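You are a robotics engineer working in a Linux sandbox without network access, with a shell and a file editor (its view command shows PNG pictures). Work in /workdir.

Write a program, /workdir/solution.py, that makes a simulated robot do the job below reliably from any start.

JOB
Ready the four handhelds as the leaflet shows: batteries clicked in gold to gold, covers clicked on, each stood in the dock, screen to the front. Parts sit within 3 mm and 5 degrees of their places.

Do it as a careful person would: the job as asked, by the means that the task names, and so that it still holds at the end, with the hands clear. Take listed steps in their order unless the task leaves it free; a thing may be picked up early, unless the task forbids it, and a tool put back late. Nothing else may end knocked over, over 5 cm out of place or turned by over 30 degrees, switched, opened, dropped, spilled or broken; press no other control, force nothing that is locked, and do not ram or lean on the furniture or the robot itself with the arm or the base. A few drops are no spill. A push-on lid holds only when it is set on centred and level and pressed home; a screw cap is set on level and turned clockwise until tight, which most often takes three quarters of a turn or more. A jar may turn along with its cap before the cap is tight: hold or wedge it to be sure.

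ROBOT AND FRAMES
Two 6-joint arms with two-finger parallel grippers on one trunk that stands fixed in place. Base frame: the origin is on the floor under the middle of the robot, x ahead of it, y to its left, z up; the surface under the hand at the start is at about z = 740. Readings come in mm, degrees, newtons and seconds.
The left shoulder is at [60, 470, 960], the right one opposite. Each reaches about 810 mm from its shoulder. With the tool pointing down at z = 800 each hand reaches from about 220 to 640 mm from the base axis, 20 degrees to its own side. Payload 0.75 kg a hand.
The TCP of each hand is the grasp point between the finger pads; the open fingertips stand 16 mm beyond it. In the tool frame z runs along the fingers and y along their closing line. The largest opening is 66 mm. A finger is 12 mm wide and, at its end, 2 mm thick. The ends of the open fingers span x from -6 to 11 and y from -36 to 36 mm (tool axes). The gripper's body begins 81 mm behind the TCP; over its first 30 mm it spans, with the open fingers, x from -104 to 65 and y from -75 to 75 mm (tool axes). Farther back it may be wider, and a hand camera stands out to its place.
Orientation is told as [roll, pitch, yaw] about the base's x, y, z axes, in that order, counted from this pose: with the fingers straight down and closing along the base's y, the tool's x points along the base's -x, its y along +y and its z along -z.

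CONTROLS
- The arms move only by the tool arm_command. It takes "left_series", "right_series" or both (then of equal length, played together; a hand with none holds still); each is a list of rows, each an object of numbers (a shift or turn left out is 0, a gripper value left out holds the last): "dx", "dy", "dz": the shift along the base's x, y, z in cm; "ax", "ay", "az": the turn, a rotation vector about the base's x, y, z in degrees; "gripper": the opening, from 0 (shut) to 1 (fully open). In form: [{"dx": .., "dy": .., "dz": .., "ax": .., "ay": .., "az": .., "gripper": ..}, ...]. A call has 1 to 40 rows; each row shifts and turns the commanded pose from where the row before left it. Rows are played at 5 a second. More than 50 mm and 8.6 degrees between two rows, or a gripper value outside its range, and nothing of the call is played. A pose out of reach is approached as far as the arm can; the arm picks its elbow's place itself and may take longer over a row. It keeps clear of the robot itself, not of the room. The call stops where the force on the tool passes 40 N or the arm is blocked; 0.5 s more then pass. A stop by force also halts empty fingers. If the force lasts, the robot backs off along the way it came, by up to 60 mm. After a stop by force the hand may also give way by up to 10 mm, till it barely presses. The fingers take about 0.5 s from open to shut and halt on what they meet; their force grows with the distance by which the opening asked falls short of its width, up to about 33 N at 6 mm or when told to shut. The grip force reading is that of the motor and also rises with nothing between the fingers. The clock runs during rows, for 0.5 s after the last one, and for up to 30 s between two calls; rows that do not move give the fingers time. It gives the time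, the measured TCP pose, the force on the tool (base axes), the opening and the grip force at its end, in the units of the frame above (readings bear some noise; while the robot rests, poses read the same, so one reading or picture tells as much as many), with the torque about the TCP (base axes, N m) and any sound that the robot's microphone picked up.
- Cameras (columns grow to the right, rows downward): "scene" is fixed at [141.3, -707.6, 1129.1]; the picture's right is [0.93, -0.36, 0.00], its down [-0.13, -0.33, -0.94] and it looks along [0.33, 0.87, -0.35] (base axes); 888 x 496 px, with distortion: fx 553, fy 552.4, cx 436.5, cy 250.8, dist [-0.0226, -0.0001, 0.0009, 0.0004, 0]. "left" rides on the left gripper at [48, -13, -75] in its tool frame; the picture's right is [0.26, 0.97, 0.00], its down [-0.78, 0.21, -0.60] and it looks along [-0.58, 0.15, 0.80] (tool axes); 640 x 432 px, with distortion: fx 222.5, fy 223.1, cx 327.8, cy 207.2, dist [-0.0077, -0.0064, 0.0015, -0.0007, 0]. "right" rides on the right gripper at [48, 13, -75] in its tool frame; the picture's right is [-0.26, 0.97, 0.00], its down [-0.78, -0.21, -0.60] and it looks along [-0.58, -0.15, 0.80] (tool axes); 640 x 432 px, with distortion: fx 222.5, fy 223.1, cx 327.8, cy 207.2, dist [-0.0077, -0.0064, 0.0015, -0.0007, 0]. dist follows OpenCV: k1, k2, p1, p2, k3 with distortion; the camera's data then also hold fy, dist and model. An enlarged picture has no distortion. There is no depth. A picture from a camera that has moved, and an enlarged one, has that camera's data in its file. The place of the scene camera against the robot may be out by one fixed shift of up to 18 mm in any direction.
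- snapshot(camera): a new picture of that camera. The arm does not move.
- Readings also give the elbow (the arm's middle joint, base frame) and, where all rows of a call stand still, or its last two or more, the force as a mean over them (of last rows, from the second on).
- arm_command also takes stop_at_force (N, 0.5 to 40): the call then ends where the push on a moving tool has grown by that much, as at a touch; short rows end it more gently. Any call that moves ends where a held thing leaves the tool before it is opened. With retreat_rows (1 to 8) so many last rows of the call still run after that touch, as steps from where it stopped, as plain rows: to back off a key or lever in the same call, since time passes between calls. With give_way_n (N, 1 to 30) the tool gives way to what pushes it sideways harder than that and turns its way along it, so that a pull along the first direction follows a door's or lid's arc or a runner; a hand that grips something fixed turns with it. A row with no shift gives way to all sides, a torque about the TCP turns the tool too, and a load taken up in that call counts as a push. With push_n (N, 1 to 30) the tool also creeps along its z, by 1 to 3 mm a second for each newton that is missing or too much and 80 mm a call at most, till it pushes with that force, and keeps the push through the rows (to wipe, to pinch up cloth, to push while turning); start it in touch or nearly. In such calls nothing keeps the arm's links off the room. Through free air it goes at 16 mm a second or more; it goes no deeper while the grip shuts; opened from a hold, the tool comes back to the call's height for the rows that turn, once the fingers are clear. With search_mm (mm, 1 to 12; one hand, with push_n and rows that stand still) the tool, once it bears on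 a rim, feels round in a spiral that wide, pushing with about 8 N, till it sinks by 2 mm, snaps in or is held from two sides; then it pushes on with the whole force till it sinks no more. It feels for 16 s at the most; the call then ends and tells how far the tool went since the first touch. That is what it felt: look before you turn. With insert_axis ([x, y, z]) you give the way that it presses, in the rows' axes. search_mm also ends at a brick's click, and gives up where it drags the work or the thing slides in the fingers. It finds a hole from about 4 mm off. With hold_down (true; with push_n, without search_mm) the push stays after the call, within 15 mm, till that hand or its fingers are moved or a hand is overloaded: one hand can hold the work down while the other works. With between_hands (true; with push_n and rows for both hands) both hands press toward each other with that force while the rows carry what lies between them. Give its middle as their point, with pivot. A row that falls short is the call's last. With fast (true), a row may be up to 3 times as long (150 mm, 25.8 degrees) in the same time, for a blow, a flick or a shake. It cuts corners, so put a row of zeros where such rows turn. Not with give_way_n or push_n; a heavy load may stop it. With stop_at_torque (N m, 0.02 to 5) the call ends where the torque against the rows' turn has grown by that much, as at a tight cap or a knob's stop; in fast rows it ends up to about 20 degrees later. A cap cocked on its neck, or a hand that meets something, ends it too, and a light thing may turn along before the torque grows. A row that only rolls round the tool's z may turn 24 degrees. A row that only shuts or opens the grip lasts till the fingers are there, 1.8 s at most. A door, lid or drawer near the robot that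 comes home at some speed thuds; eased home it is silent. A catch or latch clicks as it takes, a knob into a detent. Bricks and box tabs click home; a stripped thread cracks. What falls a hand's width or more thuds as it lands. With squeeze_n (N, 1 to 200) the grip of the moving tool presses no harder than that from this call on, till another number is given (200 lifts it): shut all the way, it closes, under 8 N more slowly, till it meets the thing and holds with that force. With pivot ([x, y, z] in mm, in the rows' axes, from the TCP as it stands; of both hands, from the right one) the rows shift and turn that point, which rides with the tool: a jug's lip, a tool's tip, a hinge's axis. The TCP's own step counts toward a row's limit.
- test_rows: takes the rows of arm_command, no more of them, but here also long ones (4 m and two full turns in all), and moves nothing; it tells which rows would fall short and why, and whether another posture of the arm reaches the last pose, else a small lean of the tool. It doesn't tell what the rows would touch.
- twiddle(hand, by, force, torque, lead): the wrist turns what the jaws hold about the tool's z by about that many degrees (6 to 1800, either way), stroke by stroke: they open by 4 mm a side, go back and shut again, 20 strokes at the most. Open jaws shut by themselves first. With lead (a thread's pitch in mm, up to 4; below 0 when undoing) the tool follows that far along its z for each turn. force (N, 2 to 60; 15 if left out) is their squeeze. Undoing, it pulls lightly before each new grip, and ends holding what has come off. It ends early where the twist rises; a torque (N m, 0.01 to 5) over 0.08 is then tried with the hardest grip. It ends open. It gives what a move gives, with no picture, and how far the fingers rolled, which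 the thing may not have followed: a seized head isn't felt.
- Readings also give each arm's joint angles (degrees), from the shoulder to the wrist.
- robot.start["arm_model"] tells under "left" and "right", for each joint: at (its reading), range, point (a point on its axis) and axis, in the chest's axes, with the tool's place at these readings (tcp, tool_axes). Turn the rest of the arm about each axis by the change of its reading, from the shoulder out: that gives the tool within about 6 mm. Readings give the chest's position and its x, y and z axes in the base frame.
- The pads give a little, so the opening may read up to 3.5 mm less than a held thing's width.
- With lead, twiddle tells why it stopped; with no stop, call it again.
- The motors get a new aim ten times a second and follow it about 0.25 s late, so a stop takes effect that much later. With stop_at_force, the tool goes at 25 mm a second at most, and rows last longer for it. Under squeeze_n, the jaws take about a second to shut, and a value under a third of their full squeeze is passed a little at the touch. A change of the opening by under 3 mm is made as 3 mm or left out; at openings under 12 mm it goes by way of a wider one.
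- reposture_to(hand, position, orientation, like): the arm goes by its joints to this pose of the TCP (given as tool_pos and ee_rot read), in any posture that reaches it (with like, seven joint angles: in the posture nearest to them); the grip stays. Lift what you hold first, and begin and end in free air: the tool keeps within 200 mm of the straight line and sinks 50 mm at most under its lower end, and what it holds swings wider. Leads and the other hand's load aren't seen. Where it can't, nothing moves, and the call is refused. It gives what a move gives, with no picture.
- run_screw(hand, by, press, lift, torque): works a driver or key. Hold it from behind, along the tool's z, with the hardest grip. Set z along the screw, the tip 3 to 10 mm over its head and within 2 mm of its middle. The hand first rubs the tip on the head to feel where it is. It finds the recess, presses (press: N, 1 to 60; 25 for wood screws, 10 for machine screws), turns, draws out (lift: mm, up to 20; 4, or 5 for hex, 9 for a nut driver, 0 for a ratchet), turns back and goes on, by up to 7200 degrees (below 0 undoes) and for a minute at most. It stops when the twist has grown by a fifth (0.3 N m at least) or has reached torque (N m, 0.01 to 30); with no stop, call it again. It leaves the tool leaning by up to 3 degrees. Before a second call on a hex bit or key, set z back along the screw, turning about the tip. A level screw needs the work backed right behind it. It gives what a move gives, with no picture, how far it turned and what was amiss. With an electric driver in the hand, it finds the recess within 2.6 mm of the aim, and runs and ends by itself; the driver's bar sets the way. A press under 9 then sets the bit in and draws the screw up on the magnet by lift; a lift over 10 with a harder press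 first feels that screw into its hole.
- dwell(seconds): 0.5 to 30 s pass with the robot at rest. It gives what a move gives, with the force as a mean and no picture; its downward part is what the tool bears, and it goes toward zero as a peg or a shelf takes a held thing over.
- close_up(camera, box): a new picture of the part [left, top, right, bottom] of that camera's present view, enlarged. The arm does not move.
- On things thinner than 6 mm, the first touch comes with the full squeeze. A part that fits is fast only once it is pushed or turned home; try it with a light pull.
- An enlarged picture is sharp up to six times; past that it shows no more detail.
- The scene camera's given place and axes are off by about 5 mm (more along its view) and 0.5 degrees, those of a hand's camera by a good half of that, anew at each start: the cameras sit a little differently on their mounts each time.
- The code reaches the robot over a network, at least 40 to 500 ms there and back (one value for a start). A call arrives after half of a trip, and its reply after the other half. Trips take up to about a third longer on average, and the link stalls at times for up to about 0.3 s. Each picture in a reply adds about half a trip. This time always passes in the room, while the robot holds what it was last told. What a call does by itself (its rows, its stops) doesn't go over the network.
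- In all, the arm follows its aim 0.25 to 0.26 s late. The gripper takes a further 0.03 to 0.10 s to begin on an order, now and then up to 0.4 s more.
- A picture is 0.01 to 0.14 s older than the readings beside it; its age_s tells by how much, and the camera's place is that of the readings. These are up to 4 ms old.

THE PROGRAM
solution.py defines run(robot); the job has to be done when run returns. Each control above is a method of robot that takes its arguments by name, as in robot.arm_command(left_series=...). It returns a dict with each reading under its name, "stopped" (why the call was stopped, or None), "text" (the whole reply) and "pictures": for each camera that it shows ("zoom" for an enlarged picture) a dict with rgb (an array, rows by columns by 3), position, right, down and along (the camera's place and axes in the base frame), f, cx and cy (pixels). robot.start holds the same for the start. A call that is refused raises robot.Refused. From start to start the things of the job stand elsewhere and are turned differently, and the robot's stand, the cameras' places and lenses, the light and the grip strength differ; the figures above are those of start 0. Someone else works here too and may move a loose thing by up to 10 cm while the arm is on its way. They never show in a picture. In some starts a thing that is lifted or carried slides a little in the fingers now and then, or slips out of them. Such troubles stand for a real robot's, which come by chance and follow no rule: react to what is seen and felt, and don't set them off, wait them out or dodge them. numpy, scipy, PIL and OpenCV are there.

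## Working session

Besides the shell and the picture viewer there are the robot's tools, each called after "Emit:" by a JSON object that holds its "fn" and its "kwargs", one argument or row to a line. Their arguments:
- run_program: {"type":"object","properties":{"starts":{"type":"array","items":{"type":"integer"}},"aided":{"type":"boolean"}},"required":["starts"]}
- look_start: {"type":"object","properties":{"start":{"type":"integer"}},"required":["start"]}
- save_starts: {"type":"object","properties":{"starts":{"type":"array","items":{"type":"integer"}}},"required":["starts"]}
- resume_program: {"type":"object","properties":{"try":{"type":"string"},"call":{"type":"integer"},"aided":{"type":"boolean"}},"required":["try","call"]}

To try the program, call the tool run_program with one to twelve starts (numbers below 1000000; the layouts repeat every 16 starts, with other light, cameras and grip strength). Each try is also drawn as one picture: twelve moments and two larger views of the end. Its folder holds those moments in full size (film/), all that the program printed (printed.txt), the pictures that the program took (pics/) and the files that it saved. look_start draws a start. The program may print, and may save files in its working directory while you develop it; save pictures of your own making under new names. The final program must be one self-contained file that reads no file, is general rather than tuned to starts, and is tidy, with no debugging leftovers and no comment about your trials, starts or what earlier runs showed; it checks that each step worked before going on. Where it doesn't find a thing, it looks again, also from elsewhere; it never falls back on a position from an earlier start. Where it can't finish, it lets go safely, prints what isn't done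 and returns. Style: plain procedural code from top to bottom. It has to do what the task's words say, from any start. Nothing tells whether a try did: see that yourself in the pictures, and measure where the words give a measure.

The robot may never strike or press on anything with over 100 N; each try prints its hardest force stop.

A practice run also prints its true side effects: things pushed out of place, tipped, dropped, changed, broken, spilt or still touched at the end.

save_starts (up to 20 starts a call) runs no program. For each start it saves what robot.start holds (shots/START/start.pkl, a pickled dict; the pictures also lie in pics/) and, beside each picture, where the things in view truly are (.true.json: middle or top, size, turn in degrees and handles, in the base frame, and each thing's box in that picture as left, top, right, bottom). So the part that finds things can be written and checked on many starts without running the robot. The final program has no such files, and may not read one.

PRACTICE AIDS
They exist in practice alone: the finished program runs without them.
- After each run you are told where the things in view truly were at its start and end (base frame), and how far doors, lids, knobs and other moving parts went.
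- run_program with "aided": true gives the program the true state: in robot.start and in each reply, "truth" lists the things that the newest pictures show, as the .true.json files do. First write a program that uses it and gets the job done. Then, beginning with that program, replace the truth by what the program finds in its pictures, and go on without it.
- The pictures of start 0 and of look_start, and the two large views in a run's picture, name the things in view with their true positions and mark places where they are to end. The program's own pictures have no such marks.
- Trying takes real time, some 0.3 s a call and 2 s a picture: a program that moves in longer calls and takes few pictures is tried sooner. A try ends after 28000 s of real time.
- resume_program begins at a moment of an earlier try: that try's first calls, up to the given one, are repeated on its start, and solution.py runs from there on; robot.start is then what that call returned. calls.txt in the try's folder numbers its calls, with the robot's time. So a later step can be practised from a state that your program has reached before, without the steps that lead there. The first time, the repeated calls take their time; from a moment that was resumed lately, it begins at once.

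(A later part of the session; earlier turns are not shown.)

```bash
cd /workdir && cat src/3_motion.py src/4_survey.py
```

```text
# ---------------------------------------------------------------- moving

ROW_KEYS = ("dx", "dy", "dz", "ax", "ay", "az")
DROOP = np.radians([0, 0.19, 0.13, 0, 0, 0])      # per N m: how far a joint rests from its command
GIVE = np.radians([0.25, 0.25, 0.25, 0.5, 0.5, 0.5])   # per N m: how far a joint yields to a push
STICK = 0.25 * DEG                                # how far the command leads before the first joint begins to move
UP = np.array([0, 0, 1.0])
OPEN = 66.0
DECK = (frame(-13, 0, 736), np.array([400, 1400, 200.0]))     # the robot's own base, with the margin that it keeps


def box_points(at, size, step):
    """Points on the surface of a box."""
    grid = np.array(list(product(*[np.linspace(-1, 1, 2 + int(side / step)) for side in size])))
    return apply(at, grid[np.abs(grid).max(1) == 1] * size / 2)


BODY_BOXES = [(frame(-18, 0, -116), np.array([172, 150, 70])), (frame(50, 0, -80), np.array([36, 60, 30])),
              (frame(0, 0, -200), np.array([80, 80, 80]))]
BODY = np.concatenate([box_points(at, size, 30) for at, size in BODY_BOXES])


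def hand_points(width):
    """Points on the hand's surface in the tool frame: the fingers first."""
    sections = np.array([finger_sections(width, side) for side in (-1, 1)])
    between = [sections[:, :-1] + share * np.diff(sections, axis=1) for share in (0, 0.25, 0.5, 0.75)]
    return np.r_[np.reshape(between, (-1, 3)), BODY]


def obstacles(*ignored):
    return [DECK] + [box for thing in THINGS if not any(thing is other for other in ignored) for box in boxes_of(thing)]


def leaflet_zone():
    """The space behind the dock in which the leaflet stands."""
    feet = [frame(dock["pose"][0, 3] + 110, dock["pose"][1, 3], TABLE, pitch=15) for dock in things("dock")]
    return [(foot @ frame(100, 0, 140), np.array([200, 640, 280])) for foot in feet]


def gap_between(points, boxes, result=200.0):
    """The least distance of the points from the boxes, unless the given result is less."""
    low, high = points.min(0), points.max(0)
    for at, size in boxes:
        if np.linalg.norm(np.clip(at[:3, 3], low, high) - at[:3, 3]) < np.linalg.norm(size) / 2 + result:
            beyond = np.abs((points - at[:3, 3]) @ at[:3, :3]) - size / 2
            gaps = np.linalg.norm(np.maximum(beyond, 0), axis=1) + np.minimum(beyond.max(1), 0)
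            result = min(result, gaps.min())
    return result


def clearance(points, boxes):
    return gap_between(points, boxes, points[:, 2].min() - TABLE)


def moving_points(hand):
    """The hand and what it holds, in the tool frame."""
    arm = ARMS[hand]
    load = boxes_of(arm["held"], inv(arm["grasp"])) if arm["held"] else []
    return np.concatenate([hand_points(arm["width"])] + [box_points(at, size, 20) for at, size in load])


def note(reply):
    """Takes in the readings of a reply; a held thing goes with its hand."""
    take_readings(reply)
    for hand, arm in ARMS.items():
        if arm["held"]:
            arm["held"]["pose"] = tool_now(hand) @ inv(arm["grasp"])
    return reply


def rows_between(hand, start, end, longest):
    """Rows that take the command from one set of joint angles straight to another."""
    count = 1
    while True:
        tools = [chain(hand, q)[0] for q in np.linspace(start, end, count + 1)]
        steps = np.array([difference(b, a) for a, b in zip(tools, tools[1:])]) / np.repeat([10, DEG], 3)
        excess = max(np.linalg.norm(steps[:, :3], axis=1).max() * 10 / longest,
                     np.linalg.norm(steps[:, 3:], axis=1).max() / 8.2)
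        if excess <= 1:
            return [dict(zip(ROW_KEYS, map(float, step))) for step in steps]
        count = max(count + 1, int(count * excess))


def play(robot, hand, rows):
    """Plays rows and tells why they stopped, if they did; the commands then start afresh from where the arms are."""
    arm = ARMS[hand]
    for first in range(0, len(rows), 40):
        reply = note(robot.arm_command(**{hand + "_series": rows[first:first + 40]}))
        arm["clicked"] |= "snap" in reply["text"]
        if reply["stopped"] or "out of reach" in reply["text"]:
            for either in ARMS:
                ARMS[either].update(aim=aim_for(either, ARMS[either]["q"]), adrift=True)
            return reply["stopped"] or "out of reach"
    return None


def command(robot, hand, aims, longest=45):
    """Sends the command through these joint angles."""
    arm = ARMS[hand]
    aims = [arm["aim"]] + [np.clip(aim, JOINT_MIN, JOINT_MAX) for aim in aims]
    arm["aim"] = aims[-1]
    stopped = play(robot, hand, [row for a, b in zip(aims, aims[1:]) for row in rows_between(hand, a, b, longest)])
    if stopped:
        raise Mishap(f"the {hand} hand was stopped: {stopped}")


def anchor(robot, hand):
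    """Gives the present aim as an absolute pose, so that the relative rows count from a known one."""
    arm = ARMS[hand]
    tool = chain(hand, arm["aim"])[0]
    r = (tool @ DOWN)[:3, :3]
    angles = np.array([np.arctan2(r[2, 1], r[2, 2]), -np.arcsin(r[2, 0]), np.arctan2(r[1, 0], r[0, 0])]) / DEG
    try:
        note(robot.reposture_to(hand=hand, position=tool[:3, 3].tolist(), orientation=angles.tolist(),
                                like=np.insert(arm["aim"] / DEG, 2, 0).tolist()))
        arm["adrift"] = False
    except robot.Refused:
        pass


def aim_for(hand, q):
    return q - DROOP * weight_torques(hand, q)


def route(hand, goal):
    """Joint angles for the lowest way to the goal that keeps clear of everything."""
    points, other = moving_points(hand), tool_now(OTHER[hand])
    boxes = obstacles(ARMS[hand]["held"]) + [(other @ at, size) for at, size in BODY_BOXES]
    start = tool_now(hand)
    lows = [apply(tool, points)[:, 2].min() for tool in (start, goal)]
    needed = min(18, *[clearance(apply(tool, points), boxes) - 4 for tool in (start, goal)])
    best = -np.inf, None
    for height in TABLE + np.array([45, 60, 80, 105, 140, 200]):
        ends = [solve(hand, raised(tool, max(0, height - low))) for tool, low in zip((start, goal), lows)]
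        way = [ARMS[hand]["q"]]
        for q in np.linspace(*ends, 2 + int(np.abs(ends[1] - ends[0]).max() / (15 * DEG))):
            tool = tool_at(hand, q)
            lack = height - apply(tool, points)[:, 2].min()
            lifted = solve(hand, raised(tool, lack)) if lack > 3 else q
            way.append(lifted if np.abs(lifted - q).max() < 45 * DEG else q)
        way.append(solve(hand, goal))
        least = min(clearance(apply(tool_at(hand, q), points), boxes)
                    for a, b in zip(way, way[1:]) for q in np.linspace(a, b, 4, endpoint=False))
        best = max(best, (least, way), key=lambda option: option[0])
        if least >= needed:
            break
    if best[0] < min(needed, 4):
        raise Mishap(f"the {hand} hand has no clear way")
    return [b for a, b in zip(best[1], best[1][1:]) if np.abs(b - a).max() > 1e-3] or best[1][-1:]


def travel(robot, hand, goal):
    """Goes through free air to within some millimetres of the goal."""
    command(robot, hand, [aim_for(hand, q) for q in route(hand, goal)])
    if ARMS[hand]["adrift"]:
        anchor(robot, hand)


def offset_from(hand, goal, back):
    """How far the tool is from the goal along the direction back, and across it."""
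    error = tool_now(hand)[:3, 3] - goal[:3, 3]
    return error @ back, np.linalg.norm(np.cross(error, back))


def approach(robot, hand, goal, back, gap, stride=12.0):
    """Closes in on the goal from the direction back, up to the gap, and steers the soft arm into line on the way.

    Tells whether it got there without meeting anything.
    """
    arm = ARMS[hand]
    for _ in range(20):
        height = offset_from(hand, goal, back)[0]
        if height < gap + 1 or arm["force"] @ back > 13:
            break
        level = solve(hand, shifted(goal, back * height))
        ahead = solve(hand, shifted(goal, back * (height - np.clip((height - gap + 2) / 2.5, 2, stride))))
        error = level - arm["q"]
        change = ahead - level + error * np.clip(offset_from(hand, goal, back)[1], 0.4, 0.75)
        aim, way = arm["aim"] + change, np.clip(change[0] / (0.15 * DEG), -1, 1)
        aim[0] = arm["q"][0] + change[0] + way * max((arm["aim"] - arm["q"])[0] * np.sign(way), STICK)
        command(robot, hand, [aim], longest=25)
    return offset_from(hand, goal, back)[0] < gap + 2.5


def slide(robot, hand, shift):
    """Takes the tool along the table by moving its command on, so that it keeps pressing down."""
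    arm = ARMS[hand]
    goal = shifted(tool_now(hand), shift)
    for _ in range(3 + int(np.linalg.norm(shift) / 15)):
        left = difference(goal, tool_now(hand))[:3] * [1, 1, 0]
        if left @ unit(shift) < 3:
            break
        step = unit(left) * min(15, np.linalg.norm(left))
        command(robot, hand, [arm["aim"] + solve(hand, shifted(tool_now(hand), step)) - arm["q"]], longest=6)


def back_off(robot, hand, shift):
    command(robot, hand, [aim_for(hand, solve(hand, shifted(tool_now(hand), shift)))], longest=15)


def press(robot, hand, back, force):
    """Goes on in short steps until something clicks or pushes back with the force.

    Once in touch, each joint is loaded by its share of a straight push, so that the work is not shoved aside.
    """
    arm = ARMS[hand]
    for _ in range(18):
        felt = arm["force"] @ back
        if arm["clicked"] or felt > force:
            break
        tool, points, axes = chain(hand, arm["q"])
        onward = solve(hand, shifted(tool_now(hand), -2.5 * back)) - arm["q"]
        harder = GIVE * (np.cross(axes, tool[:3, 3] - points) / 1000 @ (-2.8 * back))
        command(robot, hand, [arm["aim"] + onward + (harder - onward) * np.clip((felt - 3) / 4, 0, 1)])


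def set_grip(robot, hand, width):
    play(robot, hand, [{"gripper": width / OPEN}, {}])


def rest_pose(hand):
    return frame(300, 480 * SIDE[hand], 1000) @ DOWN


def park(robot, hand):
    if distance(tool_now(hand), rest_pose(hand)) > 40:
        travel(robot, hand, rest_pose(hand))


def look(robot, hand, box):
    note(robot.dwell(seconds=0.5))
    return make_view(hand, robot.close_up(camera=hand, box=box)["pictures"]["zoom"])


def look_at(robot, hand, *solids):
    """A close-up that frames these boxes."""
    f, centre = ARMS[hand]["lens"]
    corners = np.concatenate([box_points(at, size + 24, 1000) for at, size in solids])
    pixels = project({"f": f, "centre": centre}, apply(inv(tool_now(hand) @ mount(hand)), corners))
    whole = np.array([640, 432])
    low, high = np.clip(pixels.min(0), 0, whole), np.clip(pixels.max(0), 0, whole)
    size = whole * np.clip(((high - low) / whole).max(), 0.25, 1)
    corner = np.clip((low + high - size) / 2, 0, whole - size)
    return look(robot, hand, [int(v) for v in (*corner, *(corner + size))])


# ---------------------------------------------------------------- looking the table over

SURVEY_BOX = [60, 0, 580, 310]
SURVEY = [(270, 500, 1000, 0, 0, 0), (450, 500, 990, 0, 0, -30), (430, 330, 970, 0, 15, -75), (300, 300, 930, -20, 0, 35),
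          (270, 130, 980, 0, 0, 0), (430, 110, 960, 0, -30, -10), (330, 40, 930, 0, -25, -150)]
SECOND_SURVEY = [(360, 620, 960, 0, 0, 20), (540, 540, 960, 0, -25, 0), (540, 300, 980, 0, -35, 0), (420, 220, 930, 0, 0, 90),
                 (340, 90, 900, 0, 0, 0), (360, 200, 910, 0, 0, -100), (350, 420, 910, 0, 0, -140)]
COUNT = {"dock": 1, "handheld": 4, "battery": 4, "cover": 4}
LEVEL = spread_of(7, 7, 2, 0.7, 0.7, 6)
ANYHOW = spread_of(8, 8, 10, 14, 14, 8)
AS_FOUND = spread_of(3, 3, 2, 0.5, 0.5, 1.5)
AS_LEFT = spread_of(4, 4, 4, 1.5, 1.5, 1.5)


def take_views(robot, poses):
    views = []
    for hand, s in SIDE.items():
        park(robot, OTHER[hand])
        set_grip(robot, hand, OPEN)
        for x, y, z, roll, pitch, yaw in poses:
            tool = frame(x, s * y, z, s * roll, pitch, s * yaw) @ DOWN
            while clearance(apply(tool, hand_points(OPEN)), obstacles()) < 30:
                tool = raised(tool, 15)
            travel(robot, hand, tool)
            views.append(look(robot, hand, SURVEY_BOX))
    return views


def lacking(kind):
    """How many of the kind are neither found loose nor known to be fitted."""
    return COUNT[kind] - sum(kind in [thing["kind"]] + thing["parts"] for thing in THINGS)


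def postures(kind, at, stage):
    """The ways in which a thing may lie at this place; the stage tells how many parts a handheld may have by now."""
    fittings = [PARTS[:count] for count in range(len(PARTS) + 1) if count <= stage * (kind == "handheld")]
    return [new_thing(kind, at @ turn, parts) for parts in fittings for turn in (frame(), HALF_TURN)[:2 - (kind == "cover")]]


def is_flat(thing):
    return not thing["on"] and thing["slot"] is None


def worth(fit):
    return fit["merit"] * fit["good"]


def sighting_of(view, thing, fit):
    return {"thing": thing, "local": inv(view["camera"]) @ fit["pose"], "info": fit["info"], "merit": fit["merit"]}


def gather(views, radius):
    """Makes one thing of the sightings that lie within the radius of a better one."""
    THINGS.clear()
    for view, sighting in sorted([(v, s) for v in views for s in v["sightings"]], key=lambda pair: -pair[1]["merit"]):
        kind = sighting["thing"]["kind"]
        seen = flat(sighting["thing"], view["camera"] @ sighting["local"])
        near = [thing for thing in things(kind) if distance(thing["pose"], seen) < radius]
        if not near:
            THINGS.append(new_thing(kind, seen))
        sighting["thing"] = (near or THINGS[-1:])[0]
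        if angle(sighting["thing"]["pose"], seen) > 90:
            sighting["local"] = sighting["local"] @ HALF_TURN


def calibrate_roughly(views):
    """A first calibration of the arms, by the small things that show in several views."""
    for hand in SIDE:
        calibrate_mount(hand, [view for view in views if view["hand"] == hand])
    for view in views:
        update_view(view)
        view["sightings"] = []
        for kind in ["handheld"] + PARTS:
            for guess in candidates(view, kind, TABLE + SIZE[kind][2]):
                thing, fit = max(((thing, locate(view, thing, thing["pose"], spread_of(6, 6, 10, 2.5, 2.5, 6)))
                                  for thing in postures(kind, guess, 0)), key=lambda pair: worth(pair[1]))
                view["sightings"] += [sighting_of(view, thing, fit)] if fit["good"] else []
    for radius in (0, 35, 25):
        gather(views, radius)
        calibrate_arms(views)


def is_new(thing):
    """Whether one of its kind is lacking and nothing that is known fills its middle."""
    known = [other for other in THINGS if thing["slot"] is None or other["kind"] != "dock"]
    boxes = [box for other in known for box in boxes_of(other)]
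    return lacking(thing["kind"]) > 0 and gap_between(thing["pose"][None, :3, 3], boxes) > 0


def support_of(thing):
    """The known thing that it touches most closely, if any, and if it can lie so without sinking into something."""
    points = box_points(thing["pose"], SIZE[thing["kind"]], 8)
    gap, other = min([(5, None)] + [(gap_between(points, boxes_of(other)), other) for other in THINGS],
                     key=lambda pair: pair[0])
    return None if points[:, 2].min() < TABLE - 6 or thing["kind"] == "handheld" and gap < -6 else other


def accept(views, supposed):
    """Tries the supposed things on all views and keeps those that are borne out best."""
    trials = [(thing, [locate(view, thing, thing["pose"], AS_FOUND if is_flat(thing) else AS_LEFT) for view in views])
              for thing in supposed if is_new(thing)]
    for thing, fits in sorted(trials, key=lambda trial: -sum(map(worth, trial[1]))):
        best = max(fits, key=worth)
        thing = dict(thing, pose=flat(thing, best["pose"]) if is_flat(thing) else best["pose"], parts=list(thing["parts"]))
        support = support_of(thing) if thing["on"] else None
        borne_out = not thing["on"] or support and sum(fit["good"] for fit in fits) > 1
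        if worth(best) > 30 and borne_out and is_new(thing):
            thing["on"] = support
            THINGS.append(thing)
            for view, fit in zip(views, fits):
                view["sightings"] += [sighting_of(view, thing, fit)] if fit["good"] else []


def hints(view, kind, stage, lift):
    """Postures for the patches of the kind's colour in the view; a handheld with its screen up shows only a yellow rim."""
    height = TABLE + SIZE[kind][2] + lift
    result = [thing for guess in candidates(view, kind, height) for thing in postures(kind, guess, stage)]
    if kind == "handheld" and stage > len(PARTS):
        result += [new_thing(kind, guess @ turn @ OVER, PARTS)
                   for guess in candidates(view, kind, height + 8, rim=5) for turn in (frame(), HALF_TURN)]
    return result


def suppose(views, kind, stage, lift):
    """Things that fit the patches which nothing known accounts for.

    Without a lift they lie flat on the table; with one they lie about so high, and maybe askew, on something else.
    """
    found, spread = [], (ANYHOW if lift else LEVEL) * (1 + (kind == "dock"))
    for view in views if lacking(kind) else []:
        for thing in hints(view, kind, stage, lift):
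            thing.update(pose=raised(flat(thing, thing["pose"]), lift), on=bool(lift))
            fit = locate(view, thing, thing["pose"], spread) if is_new(thing) else {"good": False}
            found += [(fit["merit"], dict(thing, pose=fit["pose"]))] if fit["good"] else []
    return distinct([thing for _, thing in sorted(found, key=lambda pair: -pair[0])])[:20]


def distinct(supposed):
    kept = []
    for thing in supposed:
        if not any(distance(thing["pose"], other["pose"]) < 5 and angle(thing["pose"], other["pose"]) < 8
                   and thing["parts"] == other["parts"] for other in kept):
            kept.append(thing)
    return kept


def refill(handhelds):
    """Takes handhelds that were stood in a slot, and are seen nowhere now, to be still there."""
    for before in handhelds:
        if lacking("handheld") and before["slot"] not in [None] + [handheld["slot"] for handheld in docked()]:
            THINGS.append(before)


def find_things(views, expected, stage):
    """Looks for each thing where it is expected, anywhere flat on the table, and then askew or on top of another."""
    THINGS.clear()
    for view in views:
        view["sightings"] = []
    for kind in COUNT:
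        if kind == "handheld" and stage > len(PARTS) and things("dock"):
            accept(views, [new_thing(kind, slot_pose(slot) @ LEAN, PARTS, slot) for slot in range(len(SLOTS))])
        accept(views, distinct(suppose(views, kind, stage, 0)
                               + [thing for thing in expected if thing["kind"] == kind and thing["slot"] is None]))
    refill([thing for thing in expected if not thing["on"]])
    for kind in ["handheld"] + PARTS:
        if kind == "handheld" or lacking(kind) > lacking("handheld"):
            accept(views, distinct([thing for lift in (10, 24, 45) for thing in suppose(views, kind, stage, lift)]))


def recall(known):
    """Adds what pictures do not tell: a part that was not heard to click is loose, and a slot once filled stays so."""
    for before, handheld in product(known, things("handheld")):
        if distance(before["pose"], handheld["pose"]) < 15 and len(handheld["parts"]) > len(before["parts"]):
            kind = handheld["parts"].pop()
            THINGS.append(new_thing(kind, handheld["pose"] @ SEAT[kind], on=handheld))
    refill(known)


def survey(robot):
    """Finds all things afresh, from further places too if one is lacking."""
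    first, known = not THINGS, things("handheld")
    views = take_views(robot, SURVEY)
    if first:
        calibrate_roughly(views)
    expected = [other for thing in THINGS for other in (postures(thing["kind"], thing["pose"], 0) if first else [thing])]
    stage = max([0] + [len(handheld["parts"]) + 1 for handheld in known])
    find_things(views, expected, stage)
    if any(lacking(kind) for kind in COUNT):
        views += take_views(robot, SECOND_SURVEY)
        find_things(views, expected, stage)
    if first:
        calibrate_arms(views)
        GROUND.extend(point[:2] for thing in THINGS for point in box_points(*boxes_of(thing)[0], 1000))
    recall(known)
```

```bash
cd /workdir && cat src/5_plan.py
```

```text
# ---------------------------------------------------------------- planning grasps

HOVER = 45.0
TIP_DEPTH = {"battery": 1.5, "cover": -2.0, "handheld": -3.5}     # lowest fingertip, from the thing's middle


def opening_for(thing):
    return min(OPEN, SIZE[thing["kind"]][0] + 20)


def fingertips(lean, flip):
    """The tool with its fingertips on the origin, closing along x; a positive lean lifts the camera over them."""
    tool = frame(yaw=-90 if flip else 90) @ frame(pitch=lean) @ DOWN @ frame(-3, 0, -11)
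    return raised(tool, -apply(tool, finger_sections(0, 1)[0])[:, 2].min())


def grasp_on(kind, along, lean, flip):
    """The tool in the thing's frame, closing across its width."""
    return frame(0, along, TIP_DEPTH[kind]) @ fingertips(lean, flip)


def part_grasps(kind):
    """Grasps of a battery or cover, each with a cost for its lean and for being off the middle."""
    return [(grasp_on(kind, along, lean, flip), (lean / (13 if lean > 0 else 10)) ** 2 + abs(along) / 2)
            for along in (0, -12, 12) for lean in (0, -10, 10, -20, 20, -28, 30, -36) for flip in (False, True)]


def strain(hand, tool, thing, *near, back=UP):
    """A cost for having the hand there, open around the thing or else shut: for joints near their limits and tight gaps."""
    room = min(spare(hand, tool), spare(hand, shifted(tool, back * HOVER)) + 3)
    if room < 6:
        return np.inf
    points = apply(tool, hand_points(opening_for(thing) if thing else 0))
    fingers, body = points[:-len(BODY)], points[-len(BODY):]
    finger_gap, body_gap = clearance(fingers, obstacles(thing, *near)), clearance(body, obstacles(thing))
    if finger_gap < 2 or body_gap < 5:
        return np.inf
    return (max(0, 24 - room) ** 2 / 40 + max(0, 6 - finger_gap) + max(0, 20 - body_gap) / 3
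            + max(0, 5 - clearance(body, leaflet_zone())) / 4)


def strains(thing, at, grasps, *near):
    """The strain of every grasp for either hand, with the thing at this pose."""
    return np.array([[strain(hand, at @ grasp, thing, *near) + cost / 2 for grasp, cost in grasps] for hand in SIDE])


def cheapest(costs, grasps):
    row, column = np.unravel_index(costs.argmin(), costs.shape)
    return costs[row, column], list(SIDE)[row], grasps[column][0]


def seats(kind):
    return [SEAT[kind], SEAT[kind] @ HALF_TURN] if kind == "cover" else [SEAT[kind]]


def rests(kind, handheld):
    """Where a part can lie crosswise on a handheld, to be taken up afresh."""
    top = [raised(SEAT[part], SIZE[part][2] / 2) for part in handheld["parts"]] or [frame(0, -48, 10)]
    return [raised(top[-1], SIZE[kind][2] / 2) @ frame(yaw=turn) for turn in (-90, 90)]


def needing(kind):
    return [handheld for handheld in things("handheld") if handheld["parts"] == PARTS[:PARTS.index(kind)]]


def plan_part(kind):
    """The next move of a part, as hand, grasp, part, handheld and the place on it: its seat or a rest on the way."""
    grasps, parts, needy = part_grasps(kind), things(kind), needing(kind)
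    takes = [strains(part, part["pose"], grasps, part["on"]) for part in parts]
    resting = [part for part in parts if part["on"]]
    puts = [[(strains(parts[0], handheld["pose"] @ seat, grasps, handheld, *resting), handheld, seat) for seat in seats(kind)]
            for handheld in needy]
    stops = [(strains(parts[0], handheld["pose"] @ rest, grasps, handheld), handheld, rest)
             for handheld in things("handheld") for rest in rests(kind, handheld)
             if not any(part["on"] is handheld for part in parts)]
    moves = {}
    for (i, part), j in product(enumerate(parts), range(len(needy))):
        options = []
        for put, handheld, seat in puts[j]:
            cost, hand, grasp = cheapest(takes[i] + put, grasps)
            options.append((cost, (hand, grasp, part, handheld, seat)))
            for stop, other, rest in stops:
                cost, hand, grasp = cheapest(takes[i] + stop, grasps)
                cost += (0.5 * (stop + put).min() + 6 + 6 * (kind not in other["parts"]) + 50 * (other is handheld)
                         + 200 * bool(part["on"]))
                options.append((cost, (hand, grasp, part, other, rest)))
        moves[i, j] = min(options, key=lambda option: option[0])
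    count = min(len(parts), len(needy))
    pairs = min((list(zip(some, others)) for some in permutations(range(len(parts)), count)
                 for others in combinations(range(len(needy)), count)),
                key=lambda pairs: sum(min(moves[pair][0], 1000) for pair in pairs))
    return best_of((moves[i, j][0] - 100 * bool(parts[i]["on"]), moves[i, j][1]) for i, j in pairs)


def is_free(thing, at, margin):
    return gap_between(box_points(at, SIZE[thing["kind"]], 15), obstacles(thing)) > margin


def touches(kind):
    """Ways to set the shut fingertips on a part's top, each with a cost."""
    return [(frame(x, y, SIZE[kind][2] / 2, yaw=turn) @ fingertips(lean, False), (lean / 20) ** 2 + np.hypot(x, y) / 4)
            for x, y in ((0, 0), (0, 16), (0, -16), (9, 0), (-9, 0))
            for turn in range(0, 360, 30) for lean in (0, -20, 20, 36)]


def drags(part):
    """Ways to slide the part over free table with shut fingertips: the cost, where it ends, and how it is done."""
    for hand in SIDE:
        cost, touch = min(((strain(hand, raised(part["pose"] @ tool, 6), None) + cost, tool)
                           for tool, cost in touches(part["kind"])), key=lambda option: option[0])
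        for length, turn in product((50, 80, 120), range(0, 360, 30)):
            shift = rot([0, 0, turn * DEG]) @ [length, 0, 0]
            end = shifted(part["pose"], shift)
            total = cost + strain(hand, end @ touch, None, part) + length / 20
            if np.isfinite(total) and inset(end) > 10 and all(
                    is_free(part, shifted(part["pose"], shift * share), 20 * share - 5) for share in (0.25, 0.5, 0.75, 1)):
                yield total, flat(part, end), (hand, part, touch, shift)


def best_of(options):
    cost, choice = min(options, key=lambda option: option[0], default=(np.inf, None))
    return choice if np.isfinite(cost) else None


def plan_drag(kind):
    """How a part that cannot be grasped can be slid to where it can."""
    grasps = part_grasps(kind)
    stuck = [part for part in things(kind) if np.isinf(strains(part, part["pose"], grasps, part["on"]).min())]
    return best_of((cost + strains(part, end, grasps).min(), drag)
                   for part in stuck for cost, end, drag in drags(part))


def free_spots(thing, near):
    """Poses on the table that leave room around the thing, with its present face up; the nearest come first."""
    now = flat(thing, near)
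    places = [frame(x, y, now[2, 3]) for x in range(270, 671, 25) for y in range(-650, 651, 25)]
    places = [place for place in places if inset(place) > SIZE[thing["kind"]][1] / 3] + [pose(np.eye(3), now[:3, 3])]
    for place, turn in sorted(product(places, range(-180, 180, 30)),
                              key=lambda spot: distance(spot[0], now) + abs(spot[1]) / 2):
        at = place @ frame(yaw=turn) @ pose(now[:3, :3], [0, 0, 0])
        if is_free(thing, at, 22):
            yield at


def handheld_grasps(alongs, leans, flips, skews):
    """Grasps of a handheld from its back and from its screen, each with a cost."""
    return [(face @ frame(z=-abs(skew) / 4, pitch=skew) @ grasp_on("handheld", along, lean, flip),
             (lean / 14) ** 2 + abs(along - alongs[0]) / 5)
            for face, along, lean, flip, skew in product((frame(), OVER), alongs, leans, flips, skews)]


def face_of(grasp):
    """1 for a grasp from the back, -1 for one from the screen."""
    return -np.sign(grasp[2, 2])


def is_skew(grasp):
    """A skew grasp takes two opposite edges. It reaches a far slot, but holds the handheld only while that is upright."""
    return abs(grasp[2, 1]) > 0.1


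LIFTING = handheld_grasps((0, -15), (0, -12, 12, -24, 24, 34), (False, True), (0,))
DOCKING = handheld_grasps((48,), (0, -10, -20, -30), (True,), (0, 13, -13))     # near the upper end, camera above it
NOT_SKEW = np.array([np.inf if is_skew(grasp) else 0 for grasp, _ in DOCKING])
INSERTION = 62.0

# Where the left hand may give a handheld to the right one: x, y, z, turn, tilt and roll.
MEETINGS = list(product((330, 390, 440), (0, -50, 50), (915, 960), (0, -15, 15), (0, 15, 30), (0, -45, 45)))
SKEW_MEETINGS = list(product((330, 290), (0, 50, 100), (960, 1000), (-55, -70), (15, 0), (0,)))


def slot_strains(handheld, slot):
    """The strain of every docking grasp for either hand in the slot; skew ones count only where no other will do."""
    at = slot_pose(slot)
    costs = np.array([[strain(hand, at @ grasp, handheld, back=at[:3, 1] * INSERTION / HOVER) + cost / 2
                       if spare(hand, at @ grasp @ frame(z=-HOVER)) > 3 else np.inf
                       for grasp, cost in DOCKING] for hand in SIDE])
    return costs + NOT_SKEW if np.isfinite(costs + NOT_SKEW).any() else costs


def stays_upright(hand, grasp, start, end):
    way = np.linspace(solve(hand, start @ grasp), solve(hand, end @ grasp), 6)
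    return all((tool_at(hand, q) @ inv(grasp))[2, 1] > np.cos(36 * DEG) for q in way)


def plan_meeting(giver, given, taken, handheld, slot):
    """Where a handheld can pass from one grasp to another on its way to the slot, upright between the hands."""
    s, taker, options = SIDE[giver], OTHER[giver], []
    for x, y, z, turn, tilt, roll in SKEW_MEETINGS if is_skew(taken) else MEETINGS:
        at = frame(x, s * y, z, yaw=s * turn) @ frame(roll=90 + s * tilt) @ frame(pitch=180 * (s * face_of(given) > 0))
        at = at @ frame(yaw=roll)
        tools = [(hand, at @ grasp @ frame(z=-gap)) for hand, grasp in ((giver, given), (taker, taken)) for gap in (0, 70)]
        room = min(spare(hand, tool) for hand, tool in tools)
        detour = z - 915 + abs(roll) + abs(y) / 2 + abs(turn) + 2 * max(0, 70 - inset(at))
        options.append((max(0, 26 - room) + detour / 25, room, at, tools))
    for _, room, at, tools in sorted(options, key=lambda option: option[0]):
        if (room > 10 and all(clearance(apply(tool, hand_points(OPEN)), obstacles(handheld)) > 22 for _, tool in tools)
                and (not is_skew(taken) or stays_upright(taker, taken, at, raised(slot_pose(slot), INSERTION)))):
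            return at
    return None


def ways_to_dock(handheld, at, puts):
    """From this pose to each slot: the cost, the hand and grasp that pick up and, if another, the grasp that docks."""
    direct, lifts, ways = strains(handheld, at, DOCKING, handheld["on"]), strains(handheld, at, LIFTING, handheld["on"]), []
    underside = np.array([0 if face_of(grasp) * at[2, 2] < 0 else np.inf for grasp, _ in DOCKING])
    for slot, put in puts.items():
        ways.append((*cheapest(direct + put + NOT_SKEW, DOCKING), None, handheld, slot))
        for hand, lift, take in zip(SIDE, lifts, put[::-1] + underside):
            cost, move = lift.min() + take.min() + 5, (hand, LIFTING[lift.argmin()][0], DOCKING[take.argmin()][0], handheld, slot)
            if np.isfinite(cost) and not (is_skew(move[2]) and plan_meeting(*move) is None):
                ways.append((cost, *move))
    return ways


def undocked():
    return [handheld for handheld in things("handheld") if handheld["parts"] == PARTS and handheld["slot"] is None]


def plan_for_slots(puts):
    """The best move toward one of these slots: straight there, or to a spot in the middle if that is hard."""
    ways = [way for handheld in undocked() for way in ways_to_dock(handheld, handheld["pose"], puts)]
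    if min(way[0] for way in ways) > 30:
        middle = min((frame(x) for x in range(330, 500, 20)), key=lambda at: max(0, 70 - inset(at)))[:3, 3]
        for handheld in undocked():
            lifts = strains(handheld, handheld["pose"], LIFTING, handheld["on"])
            for spot in islice(free_spots(handheld, pose(handheld["pose"][:3, :3], middle)), 0, 600, 7):
                cost, hand, grasp = cheapest(lifts + strains(handheld, spot, LIFTING), LIFTING)
                if cost < 30:
                    cost += min(way[0] for way in ways_to_dock(handheld, spot, puts)) + 15
                    ways.append((cost, hand, grasp, None, handheld, spot))
    return best_of((way[0], way[1:]) for way in ways)


def plan_handheld():
    """The next move of a handheld: hand, grasp, the other hand's grasp, handheld, and a slot or a spot on the way.

    Far slots come first, while there are still handhelds to choose from.
    """
    taken = [handheld["slot"] for handheld in docked()]
    puts = {slot: slot_strains(undocked()[0], slot) for slot in range(len(SLOTS)) if slot not in taken}
    far = {slot: put for slot, put in puts.items() if np.isinf(put + NOT_SKEW).all()}
    return far and plan_for_slots(far) or plan_for_slots(puts)
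```

```bash
cd /workdir && cat src/6_steps.py; cat dev/build.py; cat dev/wrap_full.py; cat dev/seg.sh
```

```text
# ---------------------------------------------------------------- handling things

ON_TABLE = spread_of(5, 5, 3, 0.7, 0.7, 4)
ON_TOP = spread_of(5, 5, 4, 3, 3, 4)
STANDING = spread_of(7, 7, 3, 0.6, 0.6, 1.5)       # for the dock, which is taken to be level
NEARLY = spread_of(2, 2, 1.5, 0.5, 0.5, 1.5)
IN_FINGERS = spread_of(1.5, 3, 2.5, 5, 2, 2)
FROM_AFAR = spread_of(7, 7, 7, 2.5, 2.5, 2.5)      # for a thing that was last seen in another posture of the arms
RIM = {"battery": 5.0, "cover": 9.0}               # how far above its seat a part rests that has missed it
DOCK_BIAS = 1.1                                    # the dock's dark edges make it look so much nearer than it is
AIMS = [(0, 0), (0, 0), (0.7, 0.7), (-0.7, -0.7), (0.7, -0.7), (-0.7, 0.7), (0, 0)]


def search(view, thing, spread):
    guess = flat(thing, thing["pose"]) if thing["kind"] == "dock" else thing["pose"]
    return max((locate(view, thing, guess, spread, scope) for scope in (1, 0.5, 1.6)), key=lambda fit: fit["merit"])


def see(view, thing, spread):
    """Corrects the thing's pose from the view; tells whether it was found.

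    A fit far from the expected pose has to be a clear one. The dock's dark back and a thing between the fingers
    show fewer of their edges.
    """
    fit = search(view, thing, spread)
    if not fit["good"]:
        wide = search(view, thing, 2.5 * spread)
        needed = 0.38 if thing["kind"] == "dock" else 0.5 if thing is ARMS[view["hand"]]["held"] else 1
        if wide["good"] and wide["share"] > 0.8 and wide["count"] > fit["count"]:
            fit = wide
        elif fit["count"] < 50 or fit["share"] < needed:
            return False
    thing["pose"] = fit["pose"]
    for hand, arm in ARMS.items():
        if arm["held"] is thing:
            arm["grasp"] = inv(thing["pose"]) @ tool_now(hand)
    return True


def inspect(robot, hand, thing=None, spread=None):
    """Looks at what the hand holds and at another thing, and corrects their poses."""
    sought = [pair for pair in ((ARMS[hand]["held"], IN_FINGERS), (thing, spread)) if pair[0]]
    view = look_at(robot, hand, *[boxes_of(thing)[0] for thing, _ in sought])
    for thing, spread in sought:
        if not see(view, thing, spread):
            raise Mishap(f"the {thing['kind']} is not where it was")


def reach(robot, hand, goal, back, gap):
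    if not approach(robot, hand, goal, back, gap):
        raise Mishap(f"something is in the way of the {hand} hand")


def holds(hand, thing):
    return abs(ARMS[hand]["width"] - SIZE[thing["kind"]][0] + 1) < 4


def close_on(robot, hand, thing):
    set_grip(robot, hand, 0)
    if not holds(hand, thing):
        set_grip(robot, hand, opening_for(thing))
        raise Mishap(f"the {hand} hand did not get hold of the {thing['kind']}")
    ARMS[hand].update(held=thing, grasp=inv(thing["pose"]) @ tool_now(hand))


def pick(robot, hand, thing, grasp):
    park(robot, OTHER[hand])
    set_grip(robot, hand, opening_for(thing))
    travel(robot, hand, raised(thing["pose"] @ grasp, HOVER))
    for spread, gap in ((ON_TOP if thing["on"] else ON_TABLE, 22), (NEARLY, 0)):
        inspect(robot, hand, thing, spread)
        reach(robot, hand, thing["pose"] @ grasp, UP, gap)
    close_on(robot, hand, thing)
    thing.update(on=None, origin=thing["pose"])
    back_off(robot, hand, UP * 35)
    inspect(robot, hand)


def let_go(robot, hand, back):
    """Eases the push, opens and draws back."""
    arm = ARMS[hand]
    back_off(robot, hand, np.zeros(3))
    thing, arm["held"] = arm["held"], None
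    set_grip(robot, hand, opening_for(thing))
    back_off(robot, hand, back * HOVER)


def lower(robot, hand, at):
    """Lowers what the hand holds until it rests; tells whether that is at this pose."""
    ARMS[hand]["clicked"] = False
    goal = at @ ARMS[hand]["grasp"]
    if approach(robot, hand, goal, UP, 2):
        press(robot, hand, UP, 6)
    return offset_from(hand, goal, UP)[0] < 8


def set_down(robot, hand, spots):
    """Lays what the hand holds on the first of the spots that it reaches and finds empty, or else right below."""
    arm = ARMS[hand]
    thing = arm["held"]
    for spot in islice((spot for spot in spots if strain(hand, spot @ arm["grasp"], thing) < 12), 4):
        travel(robot, hand, raised(spot @ arm["grasp"], HOVER))
        if lower(robot, hand, spot):
            break
        back_off(robot, hand, UP * HOVER)
    else:
        lower(robot, hand, raised(thing["pose"], -clearance(apply(tool_now(hand), moving_points(hand)), obstacles(thing))))
    let_go(robot, hand, UP)
    thing["pose"] = flat(thing, thing["pose"])


def drag(robot, hand, part, touch, shift):
    """Presses the shut fingertips on the part and slides it over the table."""
    park(robot, OTHER[hand])
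    set_grip(robot, hand, OPEN)
    travel(robot, hand, raised(part["pose"] @ touch, HOVER))
    inspect(robot, hand, part, ON_TABLE)
    ARMS[hand]["clicked"] = False
    set_grip(robot, hand, 0)
    approach(robot, hand, part["pose"] @ touch, UP, 2)
    press(robot, hand, UP, 7)
    slide(robot, hand, shift)
    part.update(pose=flat(part, shifted(part["pose"], shift)), on=None)
    back_off(robot, hand, UP * HOVER)
    set_grip(robot, hand, OPEN)
    inspect(robot, hand, part, ON_TABLE * 2)


def bring(robot, hand, handheld, place, gap):
    """Brings the held part over a place on the handheld, to within the gap; gives the tool's pose at the place."""
    for spread, left in ((ON_TABLE, 10), (NEARLY, 0)):
        inspect(robot, hand, handheld, spread)
        goal = handheld["pose"] @ place @ ARMS[hand]["grasp"]
        if spare(hand, goal) < 1:
            raise Mishap(f"the {hand} hand cannot reach the handheld")
        approach(robot, hand, goal, UP, gap + left, stride=6)
    return goal


def fit_part(robot, hand, part, handheld, seat):
    """Lowers the part into its seat, anew if it lands on the rim, and presses it until it clicks.

    A part that is in but does not click is left there, to be taken up with a better hold.
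    """
    arm, kind = ARMS[hand], part["kind"]
    arm["clicked"] = False
    for x, y in AIMS:
        goal = bring(robot, hand, handheld, seat @ frame(x, y), RIM[kind] + 2)
        press(robot, hand, UP, 9)
        if arm["clicked"] or offset_from(hand, goal, UP)[0] < RIM[kind] / 2:
            break
        back_off(robot, hand, np.zeros(3))
        back_off(robot, hand, UP * 32)
    else:
        raise Mishap(f"the {kind} does not go into its seat")
    try:
        press(robot, hand, UP, 32)
    finally:
        part["on"] = handheld
        if arm["clicked"]:
            forget(part)
            handheld["parts"].append(kind)
        let_go(robot, hand, UP)
    inspect(robot, hand, handheld, ON_TABLE)


def move_part(robot, hand, grasp, part, handheld, place):
    """Takes a part to its seat in the handheld, or to a rest on it."""
    pick(robot, hand, part, grasp)
    travel(robot, hand, raised(handheld["pose"] @ place @ ARMS[hand]["grasp"], 42))
    if any(angle(place, seat) < 1 for seat in seats(part["kind"])):
        fit_part(robot, hand, part, handheld, place)
    else:
        bring(robot, hand, handheld, place, 3)
        lower(robot, hand, handheld["pose"] @ place)
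        part["on"] = handheld
        let_go(robot, hand, UP)


def hand_over(robot, giver, grasp, slot):
    """The other hand takes the handheld by this grasp."""
    taker, handheld = OTHER[giver], ARMS[giver]["held"]
    meeting = plan_meeting(giver, ARMS[giver]["grasp"], grasp, handheld, slot)
    if meeting is None:
        raise Mishap("the hands cannot meet")
    travel(robot, giver, meeting @ ARMS[giver]["grasp"])
    set_grip(robot, taker, OPEN)
    travel(robot, taker, handheld["pose"] @ grasp @ frame(z=-68))
    for spread, gap in ((FROM_AFAR, 36), (NEARLY, 0)):
        inspect(robot, taker, handheld, spread)
        goal = handheld["pose"] @ grasp
        reach(robot, taker, goal, -goal[:3, 2], gap)
    close_on(robot, taker, handheld)
    let_go(robot, giver, -tool_now(giver)[:3, 2])
    park(robot, giver)
    inspect(robot, taker)


def stands_at(handheld, place, height=0.0):
    """Whether the handheld is at this place of the dock, or up to so much above it."""
    place = things("dock")[0]["pose"] @ place
    above = np.clip(apply(inv(place), handheld["pose"][:3, 3])[1], 0, height)
    return distance(handheld["pose"], place @ frame(0, above)) < 5 and angle(handheld["pose"], place) < 6


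def dock(robot, hand, slot):
    """Slides the held handheld down a cup and lets it lean on the rear wall."""
    arm, handheld, base = ARMS[hand], ARMS[hand]["held"], things("dock")[0]
    place = SLOTS[slot] @ frame(0, -74, 0.7 - DOCK_BIAS * face_of(arm["grasp"]), roll=-2.5) @ frame(0, 74)
    up = slot_pose(slot)[:3, 1]
    travel(robot, hand, shifted(base["pose"] @ place @ arm["grasp"], up * (INSERTION + 10)))
    arm["clicked"] = False
    for _ in range(4):
        for gap in (46, 2):
            inspect(robot, hand, base, STANDING)
            goal = base["pose"] @ place @ arm["grasp"]
            approach(robot, hand, goal, up, gap, stride=8)
        press(robot, hand, up, 6)
        if 2.5 < offset_from(hand, goal, up)[0] < 15:
            press(robot, hand, up, 14)
        inspect(robot, hand, base, STANDING)
        if stands_at(handheld, place, 4):
            break
        back_off(robot, hand, up * (INSERTION + 5 - offset_from(hand, goal, up)[0]))
    else:
        raise Mishap("the handheld does not go into the dock")
    handheld.update(slot=slot, on=base)
    let_go(robot, hand, -tool_now(hand)[:3, 2])
    handheld["pose"] = slot_pose(slot) @ LEAN
    view = look_at(robot, hand, boxes_of(handheld)[0], boxes_of(base)[1 + slot])
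    if not (see(view, base, STANDING) and see(view, handheld, AS_LEFT) and stands_at(handheld, SLOTS[slot] @ LEAN)):
        raise Mishap("the handheld does not stand properly in the dock")
    handheld["on"] = None


def move_handheld(robot, hand, grasp, other_grasp, handheld, target):
    """Takes a handheld into a slot of the dock, or to a spot from which it can be docked."""
    pick(robot, hand, handheld, grasp)
    if other_grasp is not None:
        hand_over(robot, hand, other_grasp, target)
        hand = OTHER[hand]
    if isinstance(target, int):
        dock(robot, hand, target)
    else:
        set_down(robot, hand, [target])


# ---------------------------------------------------------------- the job

ROUNDS = 16     # how often the table is looked over at the most
MOVES = 30      # how many moves are made at the most before it is looked over again


def withdraw(robot):
    """Gets both hands clear, and lays down what they still hold."""
    for hand, arm in sorted(ARMS.items(), key=lambda item: bool(item[1]["held"])):
        if arm["held"]:
            set_grip(robot, hand, 0)
        if arm["held"] and not holds(hand, arm["held"]):
            arm["held"] = None
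        thing = arm["held"]
        if not thing:
            if clearance(apply(tool_now(hand), moving_points(hand)), obstacles()) < 25:
                back_off(robot, hand, -tool_now(hand)[:3, 2] * HOVER)
            park(robot, hand)
            continue
        if clearance(apply(tool_now(hand), moving_points(hand)), obstacles(thing)) < 15:
            back_off(robot, hand, (thing["pose"][:3, 1] if thing["pose"][2, 1] > 0.8 else UP) * HOVER)
        face = pose(thing["origin"][:3, :3], thing["origin"][:3, 3])
        set_down(robot, hand, free_spots(thing, face if face[2, 2] * face_of(arm["grasp"]) > 0 else face @ OVER))


def next_move():
    """The step that brings the job on, with its arguments: batteries come first, then covers, then the dock."""
    plans = [(step, plan, [kind]) for kind in PARTS if things(kind) and needing(kind)
             for step, plan in ((move_part, plan_part), (drag, plan_drag))]
    if undocked() and things("dock"):
        plans.append((move_handheld, plan_handheld, []))
    for step, plan, subject in plans:
        arguments = plan(*subject)
        if arguments:
            return step, arguments
    return None, None


def work(robot):
    """Goes on with the job for as long as a move can be found; tells whether any was made."""
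    for count in range(MOVES):
        step, arguments = next_move()
        if not step:
            return count > 0
        step(robot, *arguments)
    return True


def report():
    """Prints what is not done."""
    for kind in PARTS:
        fitted = sum(kind in handheld["parts"] for handheld in things("handheld"))
        if fitted < COUNT[kind]:
            print(f"Not done: {COUNT[kind] - fitted} of the handhelds have no {kind} clicked in.")
    standing = sum(not handheld["on"] for handheld in docked())
    if standing < COUNT["handheld"]:
        print(f"Not done: {COUNT['handheld'] - standing} of the handhelds do not stand in the dock.")


def run(robot):
    start_arms(robot.start)
    for _ in range(ROUNDS):
        try:
            if THINGS:
                withdraw(robot)
            survey(robot)
            if not work(robot):
                break
        except Mishap as mishap:
            print(f"Looking the table over again: {mishap}.")
    try:
        withdraw(robot)
    except Mishap as mishap:
        print(f"The hands are not clear: {mishap}.")
    report()
import glob
src=''.join(open(f).read() for f in sorted(glob.glob('/workdir/src/[0-9]_*.py'))).rstrip()+'\n'
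open('/workdir/dev/main.py','w').write(src); print(len(src.split('\n')),'lines')
import sys; sys.path.insert(0,'/workdir/dev')
from harness import *
import harness as H
def run(robot):
    robot=Logged(robot); trace(robot)
    try: M.run(robot); print('docked',len(M.docked()),'calls',robot.n,'mishaps',H.MISHAPS)
    except Exception: say(traceback.format_exc()); print('failed',robot.n)
    finally: finish(robot)
#!/bin/bash
# seg.sh folder from to [width]
python3 - "$@" <<'P'
import sys,re
f,a,b=sys.argv[1],int(sys.argv[2]),int(sys.argv[3]); w=int(sys.argv[4]) if len(sys.argv)>4 else 190
n=0
for l in open('/workdir/runs/'+f+'/trace.txt'):
    m=re.search(r'(?:[@#]|>> )(\d+)',l)
    if m: n=int(m.group(1))
    if a<=n<=b and "None ['stops so far" not in l:
        l=re.sub(r' +',' ',l.rstrip()).replace("['battery', 'cover']",'BC').replace("['battery']",'B').replace('[ ','[').replace(' ]',']').replace('.0,',',').replace('.0]',']').replace('handheld','hh')
        print(l[:w])
P
```

```bash
cd /workdir && dev/seg.sh 037_start18 725 756 230; ls runs/037_start18 | head -30; sed -n 1,80p dev/harness.py
```

```text
 approach @725 0 True [0.4 -0.6 -0.4 -0. -0.1 0.1] F [0.3 -0.6 2.8]
 see #729 hh BC 214/0.97 moved [0.2 -0.1 -0.3] [0.4 0. -0.1] at [304.3 233.7 780.2] [-0.2 0.7 -81.6] true [308, 233, 780] yaw -81.0 tilt 1
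hand_over @729 t=896 left [0. 47. -12.3] [-0. -10. 90.]
 see #734 hh BC 292/0.85 moved [1.6 0.2 -4.1] [-1.1 0.4 0.4] at [329.2 -2.1 916.4] [73.5 -0.2 -179.5] true [335, 1, 917] yaw -180.0 tilt 74
 approach @737 36 True [-4.6 0.2 -0. 0.2 -0. 0.6] F [-4.5 -3.6 3.3]
 see #739 hh BC 287/0.84 moved [-0. 0.1 -0.5] [0. 0.1 -0.] at [329.1 -2.1 915.5] [73.5 -0.2 -179.5] true [335, 1, 916] yaw -180.0 tilt 74
 approach @746 0 True [2.2 -0.3 0.1 0.1 0.2 -0.3] F [-0.2 -7.8 1.8]
Looking the table over again: the right hand did not get hold of the hh.
withdraw @748 t=924
set_down @751 t=931 left
calls.txt
film
film.png
fits.pkl
ground.pkl
log.pkl
pics
printed.txt
solution.py
state1041.pkl
state138.pkl
state188.pkl
state229.pkl
state276.pkl
state324.pkl
state373.pkl
state415.pkl
state461.pkl
state48.pkl
state504.pkl
state554.pkl
state633.pkl
state709.pkl
state748.pkl
state810.pkl
state884.pkl
state918.pkl
state94.pkl
state995.pkl
trace.txt
"""development harness: logs calls, checkpoints state"""
import sys,pickle,copy,time,os,traceback
sys.path.insert(0,'/workdir/dev')
import numpy as np, cv2
import main as M
np.set_printoptions(precision=1,suppress=True,linewidth=220)
class Logged:
    def __init__(s,robot,n=0):
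        s.robot=robot; s.start=robot.start; s.Refused=robot.Refused; s.log=[('start',{},strip(robot.start))]; s.n=n; s.truth=robot.start.get('truth'); s.last=robot.start; s.truths=[]
    def __getattr__(s,name):
        def call(**kw):
            r=getattr(s.robot,name)(**kw); s.n+=1; s.log.append((name,kw,dict(strip(r),aims={h:a.get('aim') for h,a in M.ARMS.items()})))
            if r.get('truth'): s.truth=r['truth']; s.truths.append((s.n,s.truth))
            if 'left_tool_pos' in r: s.last=r
            extra=[l for l in r['text'].split('\n') if not l.startswith(('stops so far','stopped in','time','left_','right_','chest','left joints','right joints'))]
            if name!='close_up' and (extra or r.get('stopped')): print('   >>',s.n,r.get('stopped'),extra)
            return r
        return call
    def save(s): pickle.dump(s.log,open('log.pkl','wb'))
def strip(r):
    r=dict(r); r['pictures']={k:{a:b for a,b in p.items() if a!='rgb'} for k,p in (r.get('pictures') or {}).items()}; return r
def load(folder):
    import glob
    log=pickle.load(open(folder+'/log.pkl','rb'))
    files=sorted(glob.glob(folder+'/pics/*_zoom.png'),key=lambda f:int(os.path.basename(f).split('_')[0])); k=len(files)-sum(x[0]=='close_up' for x in log)
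    for name,kw,r in log:
        if name=='close_up': r['pictures']['zoom']['file']=files[k]; k+=1
    return log
def with_rgb(p): return dict(p,rgb=cv2.imread(p['file'])[...,::-1])
def draw(view,thing,at,img,col=(0,255,0),boxes=None,scale=1):
    model,own=M.model_of(thing)
    i,p,o=M.facing_edges(view,model,at,(boxes or [])+[(at@a,s) for a,s in own]); px=M.project(view,p)
    for (u,v),f in zip(px,M.lookup(view['free'],px)):
        if f: cv2.circle(img,(int(((u+.5)*scale-.5)*8),int(((v+.5)*scale-.5)*8)),8,col,-1,cv2.LINE_AA,3)
def rpy(T):
    from scipy.spatial.transform import Rotation
    return Rotation.from_matrix(T[:3,:3]).as_euler('xyz',degrees=True)
def show(T): return '%s %s'%(T[:3,3],rpy(T))

# ---- tracing
OUT=None; ROBOT=None; FITS=[]
def say(*a):
    import builtins; builtins.print(*a,file=OUT,flush=True)
    if str(a[0]).startswith('Looking'): MISHAPS.append('%d:%s'%(ROBOT.n,a[0][30:]))
MISHAPS=[]
def true_of(thing):
    NAME={'handheld':'handheld','battery':'battery','cover':'battery cover','dock':'charging dock'}
    c=[x for n,tr in ROBOT.truths[::-1][:14] for x in tr if x['name']==NAME[thing['kind']] and np.linalg.norm(np.array(x['centre'])-thing['pose'][:3,3])<40][:1]
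    if not c: return ''
    c=min(c,key=lambda x:np.linalg.norm(np.array(x['centre'])-thing['pose'][:3,3])); return 'true %s yaw %s tilt %s'%(c['centre'],c['yaw'],c['tilt'])
def trace(robot):
    global OUT,ROBOT
    OUT=open('trace.txt','w'); ROBOT=robot; M.print=say; globals()['print']=say
    see0=M.see; look0=M.look
    def look(robot,hand,box):
        v=look0(robot,hand,box); v['n']=sum(x[0]=='close_up' for x in robot.log)-1; v['call']=robot.n; return v
    M.look=look
    def see(view,thing,spread,*a,**k):
        g=thing['pose']; last=[]; loc0=M.locate
        snap=copy.deepcopy((M.ARMS,M.THINGS,thing))
        def loc(*a,**k): f=loc0(*a,**k); last.append(f); return f
        M.locate=loc
        try: ok=see0(view,thing,spread,*a,**k)
        finally: M.locate=loc0
        last=[max(last[i:i+3],key=lambda f:(f['merit'],f['count'])) for i in range(0,len(last),3)]
        d=M.inv(g)@last[-1]['pose']
        say('  see #%d'%view['call'],thing['kind'],thing['parts'],' '.join('%d/%.2f'%(f['count'],f['share']) for f in last),'moved',show(d),'at',show(thing['pose']),true_of(thing))
        FITS.append(dict(view={k:v for k,v in view.items() if k not in('image','free','sightings')},snap=snap,spread=spread,pose=last[-1]['pose'],ok=ok)); return ok
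    M.see=see
    app0=M.approach
    def app(robot,hand,goal,back,gaps,*a,**k):
        r=app0(robot,hand,goal,back,gaps,*a,**k); say('  approach @%d'%robot.n,gaps,r,M.difference(M.tool_now(hand),M.shifted(goal,back*gaps))/np.repeat([1,M.DEG],3),'F',M.ARMS[hand]['force']); LAST[0]=goal; return r
    M.approach=app
    LAST=[np.eye(4)]; press0=M.press
    def press(robot,hand,back,force):
        press0(robot,hand,back,force); say('  press @%d'%robot.n,force,M.tool_now(hand)[:3,3]-LAST[0][:3,3],'F',M.ARMS[hand]['force'],M.ARMS[hand]['clicked'])
    M.press=press
    find0=M.find_things
    def find(*a):
        t0=time.process_time(); find0(*a); say('found in %.0fs'%(time.process_time()-t0),[M.lacking(k) for k in M.COUNT])
```

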